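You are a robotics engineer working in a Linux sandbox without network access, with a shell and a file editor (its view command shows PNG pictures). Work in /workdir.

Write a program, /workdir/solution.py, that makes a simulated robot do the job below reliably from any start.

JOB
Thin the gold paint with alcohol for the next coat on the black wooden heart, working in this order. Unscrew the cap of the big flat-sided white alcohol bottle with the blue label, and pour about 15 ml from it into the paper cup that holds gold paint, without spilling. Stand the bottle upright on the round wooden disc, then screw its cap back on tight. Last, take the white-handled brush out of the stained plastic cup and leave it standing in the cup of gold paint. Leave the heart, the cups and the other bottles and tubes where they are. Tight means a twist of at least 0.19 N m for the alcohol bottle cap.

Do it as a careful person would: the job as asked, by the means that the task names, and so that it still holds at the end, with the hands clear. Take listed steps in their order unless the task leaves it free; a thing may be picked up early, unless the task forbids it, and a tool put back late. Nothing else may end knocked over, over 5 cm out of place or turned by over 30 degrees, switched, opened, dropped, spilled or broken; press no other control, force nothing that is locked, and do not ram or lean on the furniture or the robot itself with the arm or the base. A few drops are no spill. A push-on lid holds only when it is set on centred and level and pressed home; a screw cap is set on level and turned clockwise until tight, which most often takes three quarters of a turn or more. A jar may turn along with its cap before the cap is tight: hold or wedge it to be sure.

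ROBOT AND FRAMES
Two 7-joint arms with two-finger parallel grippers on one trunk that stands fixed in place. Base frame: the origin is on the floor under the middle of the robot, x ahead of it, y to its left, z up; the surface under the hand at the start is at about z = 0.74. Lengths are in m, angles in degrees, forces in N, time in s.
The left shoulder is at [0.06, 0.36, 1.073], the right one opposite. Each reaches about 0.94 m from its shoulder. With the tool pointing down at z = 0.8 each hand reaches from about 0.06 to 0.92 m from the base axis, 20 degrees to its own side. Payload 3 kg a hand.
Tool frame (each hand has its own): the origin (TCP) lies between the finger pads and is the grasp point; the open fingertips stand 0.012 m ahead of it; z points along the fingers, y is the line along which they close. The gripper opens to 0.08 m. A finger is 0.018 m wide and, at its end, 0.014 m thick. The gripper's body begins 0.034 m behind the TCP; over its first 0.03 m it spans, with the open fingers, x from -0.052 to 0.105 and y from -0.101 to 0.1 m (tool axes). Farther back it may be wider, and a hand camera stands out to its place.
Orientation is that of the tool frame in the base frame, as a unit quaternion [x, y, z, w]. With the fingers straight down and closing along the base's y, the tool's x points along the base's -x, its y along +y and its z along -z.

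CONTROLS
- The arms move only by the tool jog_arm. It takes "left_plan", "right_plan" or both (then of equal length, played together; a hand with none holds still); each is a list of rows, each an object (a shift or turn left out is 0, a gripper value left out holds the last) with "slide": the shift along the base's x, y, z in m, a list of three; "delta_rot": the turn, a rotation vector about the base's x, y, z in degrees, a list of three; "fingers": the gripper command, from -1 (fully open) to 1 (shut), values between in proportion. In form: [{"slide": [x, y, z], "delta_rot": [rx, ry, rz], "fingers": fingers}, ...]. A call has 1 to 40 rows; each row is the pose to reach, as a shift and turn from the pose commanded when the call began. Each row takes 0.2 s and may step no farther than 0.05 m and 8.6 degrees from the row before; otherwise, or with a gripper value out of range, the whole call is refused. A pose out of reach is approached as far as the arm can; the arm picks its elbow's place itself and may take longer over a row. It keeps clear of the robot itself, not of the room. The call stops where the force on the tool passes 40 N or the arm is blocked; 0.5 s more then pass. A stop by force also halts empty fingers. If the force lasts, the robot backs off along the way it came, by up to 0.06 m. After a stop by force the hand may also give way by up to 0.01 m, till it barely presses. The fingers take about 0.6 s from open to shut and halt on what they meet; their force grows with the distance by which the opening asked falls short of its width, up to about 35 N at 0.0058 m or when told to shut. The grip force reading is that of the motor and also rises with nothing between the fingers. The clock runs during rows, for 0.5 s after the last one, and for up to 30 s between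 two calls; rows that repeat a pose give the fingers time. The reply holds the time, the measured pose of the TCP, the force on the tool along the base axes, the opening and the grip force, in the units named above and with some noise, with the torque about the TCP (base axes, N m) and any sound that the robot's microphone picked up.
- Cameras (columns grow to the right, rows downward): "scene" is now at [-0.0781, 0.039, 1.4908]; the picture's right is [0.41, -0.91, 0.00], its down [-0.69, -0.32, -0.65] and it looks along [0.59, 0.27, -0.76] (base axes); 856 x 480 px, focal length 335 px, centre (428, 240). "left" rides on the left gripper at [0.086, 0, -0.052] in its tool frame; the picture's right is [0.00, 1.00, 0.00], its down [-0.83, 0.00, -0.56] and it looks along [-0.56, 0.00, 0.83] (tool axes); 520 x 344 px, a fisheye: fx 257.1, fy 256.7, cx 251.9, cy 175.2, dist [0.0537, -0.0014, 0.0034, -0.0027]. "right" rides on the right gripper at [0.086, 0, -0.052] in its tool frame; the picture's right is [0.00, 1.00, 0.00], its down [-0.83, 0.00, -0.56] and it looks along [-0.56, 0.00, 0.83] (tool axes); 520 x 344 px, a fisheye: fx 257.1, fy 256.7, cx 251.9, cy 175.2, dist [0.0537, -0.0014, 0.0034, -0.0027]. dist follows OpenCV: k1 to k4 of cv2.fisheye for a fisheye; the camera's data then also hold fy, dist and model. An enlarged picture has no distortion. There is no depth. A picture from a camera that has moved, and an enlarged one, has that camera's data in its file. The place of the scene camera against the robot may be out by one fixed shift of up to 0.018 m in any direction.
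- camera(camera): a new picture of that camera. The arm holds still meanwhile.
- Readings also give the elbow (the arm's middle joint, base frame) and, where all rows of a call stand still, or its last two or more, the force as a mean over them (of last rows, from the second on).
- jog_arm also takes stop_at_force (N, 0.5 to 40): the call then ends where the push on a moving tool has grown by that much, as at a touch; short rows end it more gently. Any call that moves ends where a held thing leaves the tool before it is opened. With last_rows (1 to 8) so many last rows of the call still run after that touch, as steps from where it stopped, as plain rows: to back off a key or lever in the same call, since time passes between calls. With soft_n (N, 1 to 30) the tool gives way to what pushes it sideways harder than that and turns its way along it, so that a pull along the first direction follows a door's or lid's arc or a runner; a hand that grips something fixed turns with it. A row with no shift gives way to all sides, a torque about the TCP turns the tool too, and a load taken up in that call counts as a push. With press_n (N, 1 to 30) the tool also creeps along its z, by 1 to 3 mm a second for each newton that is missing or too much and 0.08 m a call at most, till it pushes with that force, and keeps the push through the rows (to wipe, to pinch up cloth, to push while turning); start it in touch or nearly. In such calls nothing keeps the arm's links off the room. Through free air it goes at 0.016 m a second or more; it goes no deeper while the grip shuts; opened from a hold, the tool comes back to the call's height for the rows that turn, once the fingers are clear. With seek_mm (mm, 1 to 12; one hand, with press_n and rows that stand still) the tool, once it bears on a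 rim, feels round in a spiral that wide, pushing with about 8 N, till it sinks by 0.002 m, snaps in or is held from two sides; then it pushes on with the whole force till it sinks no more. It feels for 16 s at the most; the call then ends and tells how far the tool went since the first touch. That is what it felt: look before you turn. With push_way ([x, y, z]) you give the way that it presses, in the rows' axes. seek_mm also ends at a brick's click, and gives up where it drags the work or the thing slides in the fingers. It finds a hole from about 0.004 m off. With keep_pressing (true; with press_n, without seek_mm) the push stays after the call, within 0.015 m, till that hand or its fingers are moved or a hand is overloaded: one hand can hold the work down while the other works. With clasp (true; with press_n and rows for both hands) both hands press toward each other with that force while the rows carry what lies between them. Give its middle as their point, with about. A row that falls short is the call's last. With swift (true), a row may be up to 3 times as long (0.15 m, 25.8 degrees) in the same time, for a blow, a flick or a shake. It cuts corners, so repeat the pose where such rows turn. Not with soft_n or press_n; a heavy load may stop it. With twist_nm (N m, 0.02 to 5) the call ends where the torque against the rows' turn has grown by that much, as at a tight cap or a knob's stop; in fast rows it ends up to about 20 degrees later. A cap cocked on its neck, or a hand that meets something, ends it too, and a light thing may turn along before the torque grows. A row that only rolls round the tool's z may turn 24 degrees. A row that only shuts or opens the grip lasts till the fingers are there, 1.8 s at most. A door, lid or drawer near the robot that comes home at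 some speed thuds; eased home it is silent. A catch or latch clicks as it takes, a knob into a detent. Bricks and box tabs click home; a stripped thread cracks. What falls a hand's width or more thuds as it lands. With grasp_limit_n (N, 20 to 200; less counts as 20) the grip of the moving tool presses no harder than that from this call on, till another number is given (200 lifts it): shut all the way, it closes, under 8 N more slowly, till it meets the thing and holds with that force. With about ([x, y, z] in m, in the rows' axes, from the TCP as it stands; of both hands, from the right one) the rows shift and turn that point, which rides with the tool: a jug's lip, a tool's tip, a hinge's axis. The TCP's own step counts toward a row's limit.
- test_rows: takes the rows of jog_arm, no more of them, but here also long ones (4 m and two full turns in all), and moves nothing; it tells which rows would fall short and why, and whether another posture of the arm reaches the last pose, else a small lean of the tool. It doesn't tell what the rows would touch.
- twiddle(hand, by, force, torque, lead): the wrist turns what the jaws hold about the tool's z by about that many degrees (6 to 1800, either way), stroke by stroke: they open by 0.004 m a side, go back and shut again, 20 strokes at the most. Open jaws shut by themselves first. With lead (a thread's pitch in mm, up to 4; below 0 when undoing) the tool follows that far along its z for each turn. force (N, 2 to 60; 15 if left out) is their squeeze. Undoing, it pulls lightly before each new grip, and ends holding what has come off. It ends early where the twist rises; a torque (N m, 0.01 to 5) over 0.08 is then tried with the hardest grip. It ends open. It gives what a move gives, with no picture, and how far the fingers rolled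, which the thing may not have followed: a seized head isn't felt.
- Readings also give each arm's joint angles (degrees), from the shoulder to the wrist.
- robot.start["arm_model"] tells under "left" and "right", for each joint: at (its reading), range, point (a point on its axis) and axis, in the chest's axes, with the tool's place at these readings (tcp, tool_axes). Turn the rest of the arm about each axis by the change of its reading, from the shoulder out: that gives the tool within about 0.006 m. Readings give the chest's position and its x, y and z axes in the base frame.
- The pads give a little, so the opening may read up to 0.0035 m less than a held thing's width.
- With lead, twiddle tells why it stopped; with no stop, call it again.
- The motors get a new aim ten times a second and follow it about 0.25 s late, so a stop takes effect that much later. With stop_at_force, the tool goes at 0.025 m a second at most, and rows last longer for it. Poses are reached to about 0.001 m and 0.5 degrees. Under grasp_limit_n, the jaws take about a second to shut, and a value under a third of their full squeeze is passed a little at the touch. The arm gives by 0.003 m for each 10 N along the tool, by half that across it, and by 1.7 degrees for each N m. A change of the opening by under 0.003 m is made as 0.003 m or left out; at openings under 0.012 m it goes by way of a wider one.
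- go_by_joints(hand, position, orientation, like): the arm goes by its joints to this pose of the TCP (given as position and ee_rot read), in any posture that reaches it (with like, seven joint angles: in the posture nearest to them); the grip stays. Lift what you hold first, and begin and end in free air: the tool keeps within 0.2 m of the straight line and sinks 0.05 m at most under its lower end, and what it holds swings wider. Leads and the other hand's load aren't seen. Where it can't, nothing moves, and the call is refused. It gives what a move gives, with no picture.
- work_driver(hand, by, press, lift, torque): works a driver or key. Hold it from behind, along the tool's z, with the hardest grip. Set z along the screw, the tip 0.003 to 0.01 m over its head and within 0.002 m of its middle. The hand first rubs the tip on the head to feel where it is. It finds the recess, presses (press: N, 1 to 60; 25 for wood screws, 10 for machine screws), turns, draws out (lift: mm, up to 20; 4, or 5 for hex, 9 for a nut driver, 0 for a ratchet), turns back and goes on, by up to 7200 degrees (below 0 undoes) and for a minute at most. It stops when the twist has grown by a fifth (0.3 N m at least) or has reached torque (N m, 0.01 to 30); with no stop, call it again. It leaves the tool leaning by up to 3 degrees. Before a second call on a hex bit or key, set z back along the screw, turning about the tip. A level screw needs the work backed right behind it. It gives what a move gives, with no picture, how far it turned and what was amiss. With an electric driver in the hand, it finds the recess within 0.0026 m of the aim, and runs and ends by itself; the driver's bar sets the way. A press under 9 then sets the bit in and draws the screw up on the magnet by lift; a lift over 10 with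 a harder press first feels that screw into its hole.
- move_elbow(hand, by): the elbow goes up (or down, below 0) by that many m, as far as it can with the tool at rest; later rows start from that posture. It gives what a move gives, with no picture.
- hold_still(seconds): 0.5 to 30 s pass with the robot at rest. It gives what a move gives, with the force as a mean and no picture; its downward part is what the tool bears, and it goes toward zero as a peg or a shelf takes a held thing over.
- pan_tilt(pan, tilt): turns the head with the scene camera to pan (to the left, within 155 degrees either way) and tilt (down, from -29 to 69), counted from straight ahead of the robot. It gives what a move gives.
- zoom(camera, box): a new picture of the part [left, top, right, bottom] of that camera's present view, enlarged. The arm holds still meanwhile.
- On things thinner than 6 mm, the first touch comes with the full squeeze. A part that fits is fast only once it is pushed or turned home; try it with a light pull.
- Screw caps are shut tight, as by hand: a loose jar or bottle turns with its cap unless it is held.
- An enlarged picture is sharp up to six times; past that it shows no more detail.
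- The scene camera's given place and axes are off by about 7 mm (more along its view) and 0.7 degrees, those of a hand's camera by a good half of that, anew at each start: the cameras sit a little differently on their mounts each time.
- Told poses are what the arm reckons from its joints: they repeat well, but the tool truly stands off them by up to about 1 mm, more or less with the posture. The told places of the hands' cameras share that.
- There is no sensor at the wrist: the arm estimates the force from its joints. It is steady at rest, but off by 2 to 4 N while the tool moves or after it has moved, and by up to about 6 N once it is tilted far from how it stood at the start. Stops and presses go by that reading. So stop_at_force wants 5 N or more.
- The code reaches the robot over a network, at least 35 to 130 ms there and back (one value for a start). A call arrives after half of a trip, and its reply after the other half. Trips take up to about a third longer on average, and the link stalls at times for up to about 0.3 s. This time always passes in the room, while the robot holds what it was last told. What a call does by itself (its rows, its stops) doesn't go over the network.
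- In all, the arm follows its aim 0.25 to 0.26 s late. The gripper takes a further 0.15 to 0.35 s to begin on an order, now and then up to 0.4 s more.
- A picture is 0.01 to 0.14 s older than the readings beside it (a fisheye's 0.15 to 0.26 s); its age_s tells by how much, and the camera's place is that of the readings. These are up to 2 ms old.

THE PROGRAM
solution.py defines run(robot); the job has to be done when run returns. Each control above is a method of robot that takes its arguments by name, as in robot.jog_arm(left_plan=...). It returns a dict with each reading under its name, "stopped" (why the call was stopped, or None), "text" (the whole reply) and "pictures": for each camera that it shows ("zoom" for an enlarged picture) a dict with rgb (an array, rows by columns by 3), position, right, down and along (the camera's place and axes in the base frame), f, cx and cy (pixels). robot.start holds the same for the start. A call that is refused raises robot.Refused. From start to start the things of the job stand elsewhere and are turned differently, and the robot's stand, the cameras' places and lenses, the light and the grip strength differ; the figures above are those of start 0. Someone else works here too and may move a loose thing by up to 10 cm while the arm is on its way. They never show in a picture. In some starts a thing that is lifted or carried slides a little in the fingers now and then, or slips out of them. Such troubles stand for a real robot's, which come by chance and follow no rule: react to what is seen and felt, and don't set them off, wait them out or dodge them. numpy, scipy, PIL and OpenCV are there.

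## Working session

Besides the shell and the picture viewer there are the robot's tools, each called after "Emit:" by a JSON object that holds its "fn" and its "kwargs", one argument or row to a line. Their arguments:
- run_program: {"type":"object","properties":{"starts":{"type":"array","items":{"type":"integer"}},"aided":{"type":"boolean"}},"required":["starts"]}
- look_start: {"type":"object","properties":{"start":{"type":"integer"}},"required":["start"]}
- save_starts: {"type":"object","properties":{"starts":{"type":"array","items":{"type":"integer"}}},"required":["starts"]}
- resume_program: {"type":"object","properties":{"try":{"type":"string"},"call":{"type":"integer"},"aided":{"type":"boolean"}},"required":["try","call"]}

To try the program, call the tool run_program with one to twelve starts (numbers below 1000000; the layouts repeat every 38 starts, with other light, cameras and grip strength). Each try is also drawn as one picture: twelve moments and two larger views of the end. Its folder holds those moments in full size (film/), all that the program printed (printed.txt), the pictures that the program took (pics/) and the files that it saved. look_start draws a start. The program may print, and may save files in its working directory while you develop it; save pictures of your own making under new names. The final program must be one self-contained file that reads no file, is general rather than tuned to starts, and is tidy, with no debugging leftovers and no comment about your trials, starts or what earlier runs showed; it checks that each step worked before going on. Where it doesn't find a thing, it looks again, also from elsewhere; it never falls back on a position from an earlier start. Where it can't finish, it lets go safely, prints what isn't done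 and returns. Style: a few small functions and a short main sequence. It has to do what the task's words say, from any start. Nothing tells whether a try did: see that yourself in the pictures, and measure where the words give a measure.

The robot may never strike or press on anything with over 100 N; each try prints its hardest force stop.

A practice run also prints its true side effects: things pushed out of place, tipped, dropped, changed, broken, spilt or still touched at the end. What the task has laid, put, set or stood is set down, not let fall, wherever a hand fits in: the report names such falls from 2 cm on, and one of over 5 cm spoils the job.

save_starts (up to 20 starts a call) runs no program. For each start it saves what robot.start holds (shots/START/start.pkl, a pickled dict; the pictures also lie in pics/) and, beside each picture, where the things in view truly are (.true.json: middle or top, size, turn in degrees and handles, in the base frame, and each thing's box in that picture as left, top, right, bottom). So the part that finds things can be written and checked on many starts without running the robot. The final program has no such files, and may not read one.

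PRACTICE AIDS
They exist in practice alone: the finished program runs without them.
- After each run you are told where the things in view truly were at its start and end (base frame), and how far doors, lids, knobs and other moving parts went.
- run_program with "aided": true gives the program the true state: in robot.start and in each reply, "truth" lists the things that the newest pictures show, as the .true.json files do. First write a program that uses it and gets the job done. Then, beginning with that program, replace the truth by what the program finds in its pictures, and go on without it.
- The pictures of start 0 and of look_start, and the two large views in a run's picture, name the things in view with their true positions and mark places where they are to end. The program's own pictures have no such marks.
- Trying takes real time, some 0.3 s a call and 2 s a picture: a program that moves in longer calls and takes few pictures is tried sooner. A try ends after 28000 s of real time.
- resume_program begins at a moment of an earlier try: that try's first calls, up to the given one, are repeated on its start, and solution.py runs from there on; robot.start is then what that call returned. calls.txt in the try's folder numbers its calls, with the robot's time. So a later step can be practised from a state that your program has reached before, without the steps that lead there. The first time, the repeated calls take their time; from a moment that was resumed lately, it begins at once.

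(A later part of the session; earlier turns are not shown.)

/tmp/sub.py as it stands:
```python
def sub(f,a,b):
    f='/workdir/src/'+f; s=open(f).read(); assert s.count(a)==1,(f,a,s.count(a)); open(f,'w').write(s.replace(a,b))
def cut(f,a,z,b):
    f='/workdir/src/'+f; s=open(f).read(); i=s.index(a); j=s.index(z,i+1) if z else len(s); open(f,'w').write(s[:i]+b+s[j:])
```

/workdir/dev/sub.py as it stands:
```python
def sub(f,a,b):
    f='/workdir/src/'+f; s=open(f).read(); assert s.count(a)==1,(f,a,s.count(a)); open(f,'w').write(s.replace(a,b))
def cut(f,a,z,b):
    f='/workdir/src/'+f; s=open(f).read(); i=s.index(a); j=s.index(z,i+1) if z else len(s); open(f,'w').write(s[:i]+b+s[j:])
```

```bash
cd /workdir; ls; wc -l src/*.py; cat dev/x_run.py; cat dev/build.sh; ls /tmp/py /tmp/sub.py
```

```text
__pycache__
dev
pics
runs
shots
solution.py
src
start0
   78 src/10_base.py
  323 src/20_arm.py
   93 src/25_view.py
  248 src/28_things.py
   55 src/29_calibrate.py
  113 src/30_room.py
   90 src/35_survey.py
  125 src/40_handling.py
  161 src/50_open.py
   59 src/55_carry.py
  120 src/60_pour.py
  100 src/70_close.py
   41 src/80_brush.py
   66 src/90_main.py
 1672 total


# ---- development wrapper
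import sys,time,pickle,glob,traceback; sys.path.insert(0,'/workdir/dev'); from harness import Logged
np.set_printoptions(precision=4,suppress=True,linewidth=160)
_run,_survey,_attempt,_content,_slid,_dose,_screw=run,survey,attempt,Cup.content,slid,dose,screw_on
G={}
def survey(arms,things):
    G['arms']=arms; room=arms[0].room
    for f in glob.glob('/workdir/dev/cache/*.pkl'):
        c=pickle.load(open(f,'rb'))
        if np.abs(np.array(c['key'])-G['key']).max()<0.0003:
            for a in arms: a.mount=c['mounts'][a.side]
            for t in room.things:
                if type(t).__name__ in c['poses']: t.pose=c['poses'][type(t).__name__]
            room.points,room.white,room.paper,room.known=c['points'].astype(float),c['white'],c['paper'],c['known']; room.set_height(c['height'])
            t=things[3]; t.pose=pose(t.place)@turn(z=np.degrees(np.arctan2(*t.brush.pose[1::-1,2])))
            for a in arms: a.park()
            return
    _survey(arms,things)
    pickle.dump(dict(key=G['key'],mounts={a.side:a.mount for a in arms},poses={type(t).__name__:t.pose for t in room.things},points=room.points.astype(np.float32),white=room.white,paper=room.paper,known=room.known,height=room.height),open('survey.pkl','wb'))
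def snap(tag):
    arms=G['arms']; n=G['robot'].n; room=arms[0].room
    things=G['things']
    pickle.dump(dict(state={k:v for k,v in arms[0].state.items() if k!='pictures'},key=G['key'],tag=tag,things=[dict(vars(t),brush=None) for t in things],inroom=[things.index(t) for t in room.things],
        held=[(None if a.held is None else things.index(a.held),a.grasp,a.mount) for a in arms],room=(room.points.astype(np.float32),room.white,room.paper,room.known,room.height)),open(f'snap_{tag}.pkl','wb'))
    print(f"[{tag} t={arms[0].state['clock']:.0f}]",end=' ',flush=True)
def attempt(step,arms,tumbler,tries=4):
    G['arms']=arms; k=G['k']=G.get('k',-1)+1
    if not k:
        f=sys._getframe(1).f_locals; G['things']=things=[f[n] for n in('bottle','cap','cup','disc','brush','tumbler')]
        if G['snap']:
            s=G['snap']; room=arms[0].room; room.things=[things[i] for i in s['inroom']]; room.points,room.white,room.paper,room.known,h=s['room']; room.set_height(h)
            for t,v in zip(things,s['things']): vars(t).update({a:b for a,b in v.items() if a!='brush'})
            for a,(i,g,m) in zip(arms,s['held']): a.held=None if i is None else things[i]; a.grasp=g; a.mount=m
    if G['snap'] and k<int(G['snap']['tag']) or k>LAST: return True
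    if k: arms[0].call('hold_still',seconds=0.51); snap(k)
    def traced():
        try: step()
        except Trouble as e: print('<',*[f.name for f in traceback.extract_tb(e.__traceback__)][2:],f"t={arms[0].state['clock']:.0f}>",end=' '); raise
    return _attempt(traced,arms,tumbler,TRIES)
def content(s,v):
    r=_content(s,v); G.setdefault('ml',[]).append(r); return r
Cup.content=content
NAMES={'alcohol bottle':('alcohol bottle',0.083),'cap':('alcohol bottle cap',0.0075),'brush':('art brush',0.08)}
def slid(a,*v):
    th=a.held; name,z=NAMES[th.name]; before=th.pose.copy(); G['robot'].truth.pop(name,None); g0=a.grasp.copy()
    r=_slid(a,*v); t=G['robot'].truth.get(name)
    G.setdefault('slids',[]).append(dict(side=a.side,n=len(v),clock=a.state['clock'],before=before,after=th.pose,grasp=g0,name=th.name,truth=t)); pickle.dump(G['slids'],open('slids.pkl','wb'))
    e=[0,0]
    if t: e=[np.linalg.norm(T[:3]@[0,0,z,1]-t['centre'])*1000 for T in(before,th.pose)]
    if r or e[0]>4: print(f"slid {th.name[:5]} {r*1000:.0f} t={a.state['clock']:.0f}"+(f" err {e[0]:.0f}>{e[1]:.0f} tilt {np.degrees(np.arccos(th.pose[2,2].clip(-1,1)))-t['tilt']:.0f};" if t else ';'),end=' ')
    return r
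_tip,_settled=tip,settled
def tip(arm,cup,plan,*t,**k):
    G['tilt']=t[0]; G['h']=np.interp(t[0],TILTS,plan[2:]); return _tip(arm,cup,plan,*t,**k)
def settled(arm,cup,view,last):
    G['ml']=[]; r=_settled(arm,cup,view,last)
    if cup.paint and (len(G['ml'])>1 or r>cup.paint+1): print(f"{G['tilt']:.1f}:",*[f'{m-cup.paint:.1f}' for m in G['ml']],end='; ')
    return r
def dose(arm,bottle,cup,plan):
    print('dose',arm.side,plan[:2],end=' '); _dose(arm,bottle,cup,plan); print('paint',round(cup.paint,1),'h',round(G['h'],3),end=' ')
def screw_on(arm,*a):
    r=_screw(arm,*a); print('screwed',round(r),'two' if arm.other.held else 'one',end=' '); return r
LAST,TRIES=9,4
def run(robot):
    robot=G['robot']=Logged(robot); G['snap']=None
    if 'arm_model' not in robot.start:
        for f in glob.glob('/workdir/runs/*/snap_*.pkl'):
            s=pickle.load(open(f,'rb'))
            if s['state']['clock']==robot.start['clock'] and s['state']['left_position']==robot.start['left_position']: G['snap']=s
        robot.start=dict(G['snap']['state'],**robot.start); G['key']=G['snap']['key']
    else: G['key']=robot.start['pictures']['left']['position']
    _run(robot)
#!/bin/bash
# build.sh [extra.py] : solution.py = src/*.py + extra
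cd /workdir; cat src/[0-9]*.py > dev/core.py; cat dev/core.py $1 > solution.py; python3 -m py_compile solution.py && wc -l solution.py
/tmp/py
/tmp/sub.py
```

```bash
cd /workdir; cat src/10_base.py src/20_arm.py src/25_view.py
```

```text
"""Thin the gold paint: open the alcohol bottle, pour 15 ml, stand it on the disc, cap it, move the brush.

The hand cameras survey the table, calibrate themselves on it and map what stands there.
Every reach is then planned against that map, and every step is checked by sight or touch.
"""
import contextlib
import copy
import functools
import itertools

import cv2
import numpy as np
from scipy import ndimage, optimize, spatial
from scipy.spatial.transform import Rotation

TABLE = 0.74
UP = np.array([0.0, 0.0, 1.0])
RNG = np.random.default_rng(0)


class Trouble(Exception):
    """A step could not be done."""


# ---------------------------------------------------------------- geometry

def unit(v):
    v = np.asarray(v, float)
    return v / (np.linalg.norm(v, axis=-1, keepdims=True) + 1e-12)


def turn(x=0.0, y=0.0, z=0.0):
    """The pose that turns by this rotation vector (degrees)."""
    return pose(rotation=Rotation.from_rotvec([x, y, z], degrees=True).as_matrix())


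def pose(position=(0, 0, 0), rotation=np.eye(3)):
    T = np.eye(4)
    T[:3, :3], T[:3, 3] = rotation, position
    return T


def apply(T, points):
    """Points (n, 3) carried by one pose or by a stack of poses."""
    return points @ np.swapaxes(T[..., :3, :3], -1, -2) + T[..., None, :3, 3]


def raised(T, height):
    return pose(UP * height) @ T


def difference(a, b):
    """Shift and rotation vector (degrees) that lead from pose a to pose b."""
    rotation = Rotation.from_matrix(b[:3, :3] @ a[:3, :3].T)
    return b[:3, 3] - a[:3, 3], rotation.as_rotvec(degrees=True)


def between(a, b, count):
    """count poses on the straight way from a (left out) to b."""
    shift, spin = difference(a, b)
    return [pose(a[:3, 3] + s * shift, turn(*s * spin)[:3, :3] @ a[:3, :3])
            for s in np.linspace(0, 1, count + 1)[1:]]


def slant(pitch, camera_up=True):
    """A tool that points along +x, pitch degrees below level, its jaws closing level."""
    return turn(y=90 + pitch) @ turn(z=180 * camera_up)


def ring(radius, height=0.0, count=32):
    a = np.linspace(0, 2 * np.pi, count, endpoint=False)
    return np.stack([radius * np.cos(a), radius * np.sin(a), np.full(count, height)], 1)


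def ranked(scores, limit=None):
    """Indices of the finite scores, best first."""
    order = np.argsort(-scores)
    return order[np.isfinite(scores[order])][:limit]


# ---------------------------------------------------------------- the arms

CAMERA = pose([0.086, 0, -0.052]) @ turn(y=-34.25) @ turn(z=90)   # in the tool frame
# Balls that cover the hand: x, y, z in the tool frame, and radius.
HAND = np.array([(0, y, z, 0.024) for z in (-0.056, -0.092) for y in np.linspace(-0.083, 0.083, 7)]
                + [(0, 0, z, 0.048) for z in (-0.135, -0.175, -0.215, -0.255)]
                + [(-0.039, y, z, 0.018) for y in (-0.0105, 0.0105) for z in (-0.0525, -0.0735)]
                + [(0.092, 0, -0.065, 0.021), (0.058, 0, -0.082, 0.013), (0, -0.068, -0.128, 0.029), (0, 0.068, -0.128, 0.029)])
# Balls that cover the links: at a joint, then so far along two joint axes (mirrored for the other arm), and radius.
LINKS = [(1, 1, 0.06, 2, 0, 0.08), (1, 1, -0.06, 2, 0, 0.08), (2, 1, 0, 2, 0, 0.07),
         (3, 3, 0.055, 4, 0, 0.072), (3, 3, -0.055, 4, 0, 0.072),
         (4, 4, 0.37, 5, 0, 0.065), (4, 4, 0.30, 5, 0, 0.062), (4, 4, 0.24, 5, 0.005, 0.06),
         (4, 4, 0.18, 5, 0.045, 0.052), (4, 4, 0.12, 5, 0.072, 0.046), (4, 4, 0.06, 5, 0.082, 0.05),
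         (4, 4, 0, 5, 0.075, 0.062), (4, 4, 0, 5, 0.01, 0.058)]
FINGER = [(0.007, 0.005, 0.012), (0.011, -0.007, 0.014), (0.019, -0.02, 0.016), (0.024, -0.032, 0.016)]
NO_LOAD = np.zeros((0, 4))
OPEN = 0.08
ELBOW_FOLD, WRIST_FOLD = 160, 5       # bent farther, the arm comes too near itself
PARKED = np.array([-40, -38, 0, 132, 0, 86, -40.0])


class Arm:
    """One arm: its kinematics, its clearance from the room, and its moves."""

    def __init__(self, robot, state, side, room):
        self.robot, self.state, self.side, self.room = robot, state, side, room
        self.sign = 1 if side == 'left' else -1
        model, chest = state['arm_model'][side], np.array(state['chest position'])
        self.zero = np.array(model['at'])
        self.low, self.high = np.array(model['range']).T
        self.high[3], self.low[5] = ELBOW_FOLD, WRIST_FOLD
        self.points, self.axes = model['point'] + chest, unit(model['axis'])
        self.tool = pose(model['tcp'] + chest, Rotation.from_matrix(np.transpose(model['tool_axes'])).as_matrix())
        self.column = np.array([(*self.points[0, :2], z, 0.095) for z in np.arange(TABLE + 0.05, 1.1, 0.07)] + [(*chest, 0.07)])
        self.rest = self.bulk(PARKED, opening=OPEN, load=NO_LOAD)
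        self.other = None
        self.held = None
        self.grasp = np.eye(4)       # pose of what the hand holds, in the tool frame
        self.mount = np.eye(4)       # true pose of the hand camera in its nominal frame

    def read(self, name):
        return np.array(self.state[f'{self.side}_{name}'])

    @property
    def joints(self):
        return self.read('joint angles')

    @property
    def pose(self):
        return pose(self.read('position'), Rotation.from_quat(self.read('ee_rot')).as_matrix())

    @property
    def load(self):
        return NO_LOAD if self.held is None else self.held.carried(self.grasp)

    def forward(self, q):
        """Tool poses, joint points and joint axes for the postures q (n, 7)."""
        angles = np.radians(np.atleast_2d(q) - self.zero)[:, :, None, None]
        R, t = np.tile(np.eye(3), (len(angles), 1, 1)), np.zeros((len(angles), 3))
        points, axes = np.empty((2, len(angles), 7, 3))
        for i, (point, axis) in enumerate(zip(self.points, self.axes)):
            K = np.cross(np.eye(3), axis)
            points[:, i], axes[:, i] = R @ point + t, R @ axis
            R = R @ (np.eye(3) + np.sin(angles[:, i]) * K + (1 - np.cos(angles[:, i])) * (K @ K))
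            t = points[:, i] - R @ point
        T = np.tile(np.eye(4), (len(angles), 1, 1))
        T[:, :3, :3], T[:, :3, 3] = R, t
        return T @ self.tool, points, axes

    def solve(self, q, error, rows=slice(0, 6), rounds=6):
        """Least joint steps, as the robot takes them, that cancel these rows of error(tool poses)."""
        for _ in range(rounds):
            T, points, axes = self.forward(q)
            J = np.concatenate([np.cross(axes, T[:, None, :3, 3] - points), axes], 2)[:, :, rows]
            e = error(T)
            gram = J.transpose(0, 2, 1) @ J + 1e-4 * np.eye(J.shape[2])
            step = np.degrees(J @ np.linalg.solve(gram, e[..., None]))[..., 0]
            q = np.clip(q + step / np.maximum(1, np.abs(step).max(1, keepdims=True) / 25), self.low, self.high)
        return q, np.abs(e).max(1) < 0.002

    def inverse(self, goals, q, rounds=6):
        def error(T):
            spin = Rotation.from_matrix(goals[:, :3, :3] @ T[:, :3, :3].transpose(0, 2, 1))
            return np.concatenate([goals[:, :3, 3] - T[:, :3, 3], spin.as_rotvec()], 1)
        return self.solve(q, error, rounds=rounds)

    def balls(self, q, opening=None, load=None):
        """Centres (n, k, 3) and radii (k) of balls over the links, the hand and its load, in that order."""
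        half = (self.read('opening') if opening is None else opening) / 2
        fingers = [(0, s * (half + y), z, 0.012) for s in (-1, 1) for y, z in ((0.006, 0.003), (0.017, -0.021))]
        carried = np.vstack([HAND, fingers, self.load if load is None else load])
        T, points, axes = self.forward(q)
        links = [points[:, j] + self.sign * (s * axes[:, a] - t * axes[:, b]) for j, a, s, b, t, _ in LINKS]
        centres = np.concatenate([np.stack(links, 1), apply(T, carried[:, :3])], 1)
        return centres, np.concatenate([[link[-1] for link in LINKS], carried[:, 3]])

    def outline(self):
        """Balls (base frame) that cover what the hand camera sees of its own fingers."""
        half = self.read('opening') / 2
        balls = np.array([(0, s * (half + y), z, r) for s in (-1, 1) for y, z, r in FINGER])
        return np.column_stack([apply(self.pose, balls[:, :3]), balls[:, 3]])

    def bulk(self, q=None, **how):
        """Balls (base frame) that cover the arm in these postures, or in its present one."""
        centres, radii = self.balls(self.joints if q is None else q, **how)
        return np.column_stack([centres.reshape(-1, 3), np.tile(radii, len(centres))])

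    def clearance(self, q, opening=None, load=None, skip=(), partner=None, exact=False):
        """How far each posture keeps from the room (but for the things in skip) and from the robot.

        partner holds the balls to assume for the other arm. In exact moves the hand may come nearer."""
        centres, radii = self.balls(q, opening, load)
        body = len(LINKS) + len(HAND)
        rest = np.vstack([self.other.column, self.other.bulk() if partner is None else partner])
        gaps = ball_distance(centres, rest) - radii
        gaps[:, 2:] = np.minimum(gaps[:, 2:], self.room.distance(centres[:, 2:], [*skip, self.held, self.other.held]) - radii[2:])
        gaps[:, 8:] = np.minimum(gaps[:, 8:], ball_distance(centres[:, 8:], self.column) - radii[8:] - 0.01)
        gaps[:, len(LINKS):] *= 1 + 0.3 * exact
        gaps[:, body:body + 4] *= 1 + 1.5 * exact
        return np.minimum(gaps.min(1), (centres[:, :body, 2] - radii[:body] - TABLE).min(1) * (1 + 1.5 * exact))

    def trace(self, paths, q, need, how):
        """Follow each path from near its posture in q: the score, whether the margins are kept, and the postures.

        The score grows with the clearance and the room left in the joints, and falls as the elbow swings out."""
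        q, alive = self.inverse(paths[:, 0], q, 22)
        ways, score, kept = np.repeat(q[:, None], paths.shape[1], 1), np.full(len(q), np.inf), alive.copy()
        for step in range(paths.shape[1]):
            i = np.flatnonzero(alive)
            if not len(i):
                break
            last = ways[i, step - 1]
            ways[i, step], reached = self.inverse(paths[i, step], last, 5)
            q = ways[i, step]
            room = np.minimum(np.minimum(q - self.low, self.high - q).min(1), q[:, 3] - 30)
            gap = self.clearance(q, exact=True, **how)
            alive[i] = reached & (gap > need - 0.03) & (np.abs(q - last).max(1) < 35)
            kept[i] &= (gap > need) & (room > 500 * need)
            score[i] = np.minimum(score[i], np.minimum(gap / 0.03, 1) + np.minimum(0.6, np.minimum(room / 40, room / 10 - 0.9)))
        score -= 0.0004 * np.abs(ways[:, 0] - self.joints).sum(1) + 0.003 * np.abs(ways[..., 2]).max(1)
        return np.where(alive, score, -np.inf), kept & alive, ways

    def postures(self, paths, need=0.01, seeds=12, **how):
        """For each path of tool poses (c, m, 4, 4), the score of the best way along it (-inf: none) and its postures.

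        The search begins with random postures and then varies the most promising ones."""
        which = np.repeat(np.arange(len(paths)), seeds)
        q = RNG.uniform(self.low, self.high, (len(which), 7)) * [.6, .9, .7, 1, 1, .9, 1]
        q[:, 3], q[::seeds] = 110, self.joints
        best, ways = np.full(len(paths), -np.inf), np.zeros((*paths.shape[:2], 7))
        for spread in (25, 10, 0):
            score, kept, found = self.trace(paths[which], q, need, how)
            for i in ranked(np.where(kept, score, -np.inf)):
                if score[i] > best[which[i]]:
                    best[which[i]], ways[which[i]] = score[i], found[i]
            order = ranked(score)
            firsts = np.sort(np.unique(which[order], return_index=True)[1])
            parents = np.repeat(order[firsts][:len(paths) // 6 + 3], seeds)
            if not len(parents):
                break
            which, q = which[parents], found[parents, 0] + RNG.normal(0, spread, (len(parents), 7))
        return best, ways

    def vantages(self, target, bearings=range(0, 360, 30), slopes=(45, 60, 75), reaches=(0.28, 0.38, 0.52), partner=None):
        """Postures, with their scores, in which the hand camera has a free sight of the target."""
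        offsets = np.array([(turn(z=bearing) @ turn(y=-slope))[:3, 0] * reach
                            for bearing, slope, reach in itertools.product(bearings, slopes, reaches)])
        lines = target + np.linspace(0.35, 1, 12)[:, None] * offsets[:, None]
        partner = self.other.bulk() if partner is None else partner
        free = np.minimum(self.room.distance(lines), ball_distance(lines, partner)).min(1)
        tools = aimed(target + offsets, target)
        scores, ways = self.postures(tools[:, None], need=0.015, seeds=3, partner=partner)
        merits = np.where(free > 0.01, np.minimum(free / 0.04, 1), -np.inf) - 4 * np.linalg.norm(offsets, axis=1)
        return scores + np.repeat(merits, len(tools) // len(free)), ways

    def route(self, goal, upright=None, count=24):
        """Postures that lead clear of everything to the posture goal, or None.

        upright is a direction in the tool frame that has to keep pointing up."""
        ends = np.array([self.joints, goal])
        heights = self.forward(ends)[0][:, 2, 3]
        s = np.linspace(0, 1, count)
        need = np.minimum(0.025, self.clearance(ends) - 0.002)
        if need[1] < -0.002:
            return None
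        need = np.minimum(0.025, np.minimum(need[0] + 0.1 * s, need[1] + 0.1 * (1 - s)))
        for tries, spread in ((12, 10), (120, 45), (400, 80)):
            bend = np.linspace(0, 1, tries)[:, None, None] * np.sin(np.pi * s)[:, None]
            q = ends[0] + np.outer(s, ends[1] - ends[0]) + bend * RNG.normal(0, spread, (tries, 1, 7))
            z = (np.interp(s, [0, 1], heights) + bend[..., 0] * RNG.uniform(0, 0.3, (tries, 1))).ravel()

            def error(T):
                lean = [] if upright is None else np.cross(T[:, :3, :3] @ upright, UP).T[:2]
                return np.column_stack([z - T[:, 2, 3], *lean])
            q, ok = self.solve(q.reshape(-1, 7), error, slice(2, 3 if upright is None else 5), 10)
            ok &= self.clearance(q) > np.tile(need, tries)
            q = q.reshape(tries, count, 7)
            q[:, -1] = goal
            steps = np.abs(np.diff(q, axis=1)).max(2)
            good = ok.reshape(tries, count)[:, 1:-1].all(1) & (steps.max(1) < 22)
            if good.any():
                return q[np.where(good, steps.sum(1), np.inf).argmin()]
        return None

    def call(self, control, **arguments):
        reply = getattr(self.robot, control)(**arguments)
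        self.state.update(reply)
        if self.held is not None:
            self.held.pose = self.pose @ self.grasp
        return reply

    def follow(self, route, upright=None):
        """Drive along a route in hops short enough to stay on it."""
        tools, at = self.forward(route)[0], 0

        def straight(end):
            line = self.forward(np.linspace(route[at], route[end], end - at + 1))[0]
            stray = np.abs(line - tools[at:end + 1]).max(0)
            return stray[:3, 3].max() < 0.008 and stray[:3, :3].max() < (0.1 if upright is None else 0.05)
        while at < len(route) - 1:
            at = next(end for end in range(len(route) - 1, at, -1) if end == at + 1 or straight(end))
            reply = self.call('go_by_joints', hand=self.side, position=tools[at, :3, 3].tolist(),
                              orientation=Rotation.from_matrix(tools[at, :3, :3]).as_quat().tolist(),
                              like=route[at].tolist())
            if reply['stopped']:
                raise Trouble(f'the {self.side} arm was stopped on its way: {reply["stopped"]}')

    def head_for(self, scores, goals):
        """Go to the best of these postures that can be reached; tells which, or None."""
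        upright = self.pose[2, :3] if isinstance(self.held, Bottle) else None
        for i in ranked(scores, 8):
            route = self.route(goals[i], upright)
            if route is not None:
                with contextlib.suppress(self.robot.Refused):
                    self.follow(route, upright)
                    return i
        return None

    def travel(self, scores, ways):
        """Go to the start of the best of these ways that can be reached; tells which."""
        i = self.head_for(scores, ways[:, 0])
        if i is None:
            raise Trouble(f'the {self.side} arm finds no clear way')
        return i

    def move(self, *goals, speed=0.1, spin=25, opening=None, **options):
        """Straight moves through the goals at speed (m/s) and spin (degrees/s); tells why it stopped."""
        poses = [self.pose]
        for goal in goals:
            shift, angle = map(np.linalg.norm, difference(poses[-1], goal))
            poses += between(poses[-1], goal, int(np.ceil(max(shift / speed, angle / spin, 0.01) / 0.2)))
        grip = {} if opening is None else {'fingers': 1 - 2 * opening / OPEN}
        for i in range(0, len(poses) - 1, 40):
            steps = [difference(poses[i], p) for p in poses[i + 1:i + 41]]
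            rows = [{'slide': s.tolist(), 'delta_rot': r.tolist(), **grip} for s, r in steps]
            reply = self.call('jog_arm', **{f'{self.side}_plan': rows}, **options)
            if reply['stopped']:
                return reply['stopped']
            if 'out of reach' in reply['text'] and np.linalg.norm(difference(self.pose, poses[i + len(rows)])[0]) > 0.003:
                raise Trouble(f'the {self.side} arm falls short')
        return None

    def grip(self, opening, **options):
        """Set the jaws (0 shuts them); tells how far open they then are."""
        self.call('jog_arm', **{f'{self.side}_plan': [{'fingers': 1 - 2 * opening / OPEN}]}, **options)
        return float(self.read('opening'))

    def hold(self, thing):
        """Count the thing, as it now lies, as part of the hand."""
        self.held, self.grasp = thing, np.linalg.inv(self.pose) @ thing.pose

    def release(self, opening):
        self.held = None
        self.grip(opening)

    def lower(self, depth):
        """Sink by depth at most, till the hand or its load bears on something; tells whether it did."""
        goal = raised(self.pose, -depth)
        for _ in range(4):
            height = self.pose[2, 3]
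            stopped = self.move(goal, speed=0.01, stop_at_force=6)
            if not stopped or height - self.pose[2, 3] < 0.002:
                break
        return bool(stopped)

    def picture(self):
        self.call('hold_still', seconds=0.5)
        return View(self.robot.camera(camera=self.side)['pictures'][self.side], self)

    def look(self, thing):
        """A picture, and an enlarged one of the thing."""
        view = self.picture()
        return [view, view.enlarged((thing.place + thing.top) / 2, 0.045 + 0.3 * thing.circle[1] + thing.circle[0])]

    def park(self):
        """Go up and out of the way; where the arms bar each other, they give way by turns."""
        for arm in (self, self.other) * 6:
            if np.abs(self.joints - PARKED).max() < 8:
                return
            if not isinstance(arm.held, Bottle):
                goals = np.clip(RNG.normal(arm.joints, 15, (300, 7)), arm.low + 8, arm.high - 8)
                goals[0] = PARKED
                arm.head_for(np.minimum(arm.clearance(goals), 0.06) - np.abs(goals - PARKED).mean(1) / 1000 + (np.arange(300) == 0), goals)
        raise Trouble(f'the {self.side} arm finds no way back')


def aimed(eyes, targets, rolls=range(0, 360, 30)):
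    """Tool poses that put the hand camera at each eye, facing its target, in each of the rolls."""
    eyes, targets = np.broadcast_arrays(np.atleast_2d(eyes), targets)
    along = unit(targets - eyes)
    right = unit(np.cross(along, [0.6, 0.8, 0]))
    cameras = np.array([pose(*p) for p in zip(eyes, np.stack([right, np.cross(along, right), along], 2))])
    tools = np.array([turn(z=roll) @ turn(x=-10) @ np.linalg.inv(CAMERA) for roll in rolls])
    return (cameras[:, None] @ tools).reshape(-1, 4, 4)


def ball_distance(points, balls):
    """Distance of each point from the nearest of the balls (m, 4)."""
    parts = np.array_split(points.reshape(-1, 3), points.size * len(balls) // 6000000 + 1)
    gaps = [(spatial.distance.cdist(part, balls[:, :3]) - balls[:, 3]).min(1) for part in parts]
    return np.concatenate(gaps).reshape(points.shape[:-1])


# ---------------------------------------------------------------- pictures

FAR = 9.0


def blur(image, sigma):
    return cv2.GaussianBlur(image, (0, 0), sigma)


class View:
    """A picture of a hand camera, and the way between its pixels and the base frame."""

    def __init__(self, picture, arm):
        self.arm, self.tool = arm, arm.pose
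        axes = Rotation.from_matrix(np.column_stack([picture[k] for k in ('right', 'down', 'along')]))
        self.nominal = pose((self.tool @ CAMERA)[:3, 3], axes.as_matrix())
        self.focal = np.array([picture['f'], picture.get('fy') or picture['f']])
        self.centre = np.array([picture['cx'], picture['cy']]) - 0.5
        self.lens = np.array(picture['dist']) if picture.get('model') == 'fisheye' else None
        self.develop(picture['rgb'])
        self.depth = self.free_depth()
        self.clear = np.float32(self.depth == FAR)

    def develop(self, rgb):
        self.colour = np.ascontiguousarray(rgb, np.float32)
        self.grey = self.colour.mean(2)
        self.soft = blur(self.colour, 0.7 if self.lens is not None else 1.0)

    @property
    def pose(self):
        return self.nominal @ self.arm.mount

    @property
    def eye(self):
        return self.pose[:3, 3]

    def project(self, points):
        T = self.pose
        local = (points - T[:3, 3]) @ T[:3, :3]
        across = np.hypot(local[..., 0], local[..., 1]) + 1e-9
        angle = np.minimum(np.arctan2(across, local[..., 2]), 1.5)
        reach = np.tan(angle) if self.lens is None else angle * np.polyval([*self.lens[::-1], 1], angle ** 2)
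        return self.centre + self.focal * local[..., :2] * (reach / across)[..., None]

    def bearings(self, pixels):
        """Directions of these pixels in the camera's own frame."""
        flat = (pixels - self.centre) / self.focal
        reach = np.linalg.norm(flat, axis=-1, keepdims=True) + 1e-9
        angle = np.arctan(reach)
        for _ in range(0 if self.lens is None else 8):
            angle = reach / np.polyval([*self.lens[::-1], 1], angle ** 2)
        return np.concatenate([flat / reach * np.sin(angle), np.cos(angle)], -1)

    def sample(self, image, points):
        """What image holds where the points (n, m, 3) appear; 0 outside the picture."""
        return cv2.remap(image, self.project(points).astype(np.float32), None, cv2.INTER_LINEAR)

    def enlarged(self, point, radius):
        """A new, enlarged picture of what lies within radius of the point."""
        size = np.array(self.grey.shape[::-1])
        half = np.clip(self.focal[0] * radius / np.linalg.norm(point - self.eye), 44, size.min() / 2 - 1)
        middle = np.clip(self.project(point), half, size - half)
        box = [int(v) for v in (*middle - half, *middle + half)]
        return View(self.arm.robot.zoom(camera=self.arm.side, box=box)['pictures']['zoom'], self.arm)

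    def papery(self):
        """1 where the picture is bright and has no colour of its own."""
        light = blur(self.colour, 1)
        return ((light.min(2) > 0.8 * light.max(2)) & (light.mean(2) > 0.7 * np.percentile(self.grey, 95))
                & (light.mean(2) > 130)).astype(np.float32)

    def balanced(self):
        """The picture's colours as shares of the paper's white."""
        paper = self.colour[self.papery() * self.clear > 0]
        return self.soft / (np.median(paper, 0) if len(paper) > 500 else np.float32(200))

    def free_depth(self):
        """How far each pixel sees before the robot or the lens's rim covers the room."""
        depth = np.zeros(self.grey.shape, np.float32)
        depth[2:-2, 2:-2] = FAR
        if self.lens is not None:
            depth[self.bearings(np.moveaxis(np.indices(depth.shape)[::-1], 0, -1))[..., 2] < 0.52] = 0
        for *centre, radius in np.vstack([self.arm.other.bulk(load=NO_LOAD) + [0, 0, 0, 0.004], self.arm.outline()]):
            along = unit(centre - self.eye)
            if along @ self.pose[:3, 2] > 0.3:
                across = unit(np.cross(along, [0.3, 0.5, 0.1]))
                edge = self.project(centre + ring(radius, count=12) @ [across, np.cross(along, across), along])
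                depth = np.minimum(depth, cv2.fillConvexPoly(np.full_like(depth, FAR), np.clip(edge, -9999, 9999).astype(np.int32),
                                                             np.linalg.norm(centre - self.eye) - radius / 2))
        return depth
```

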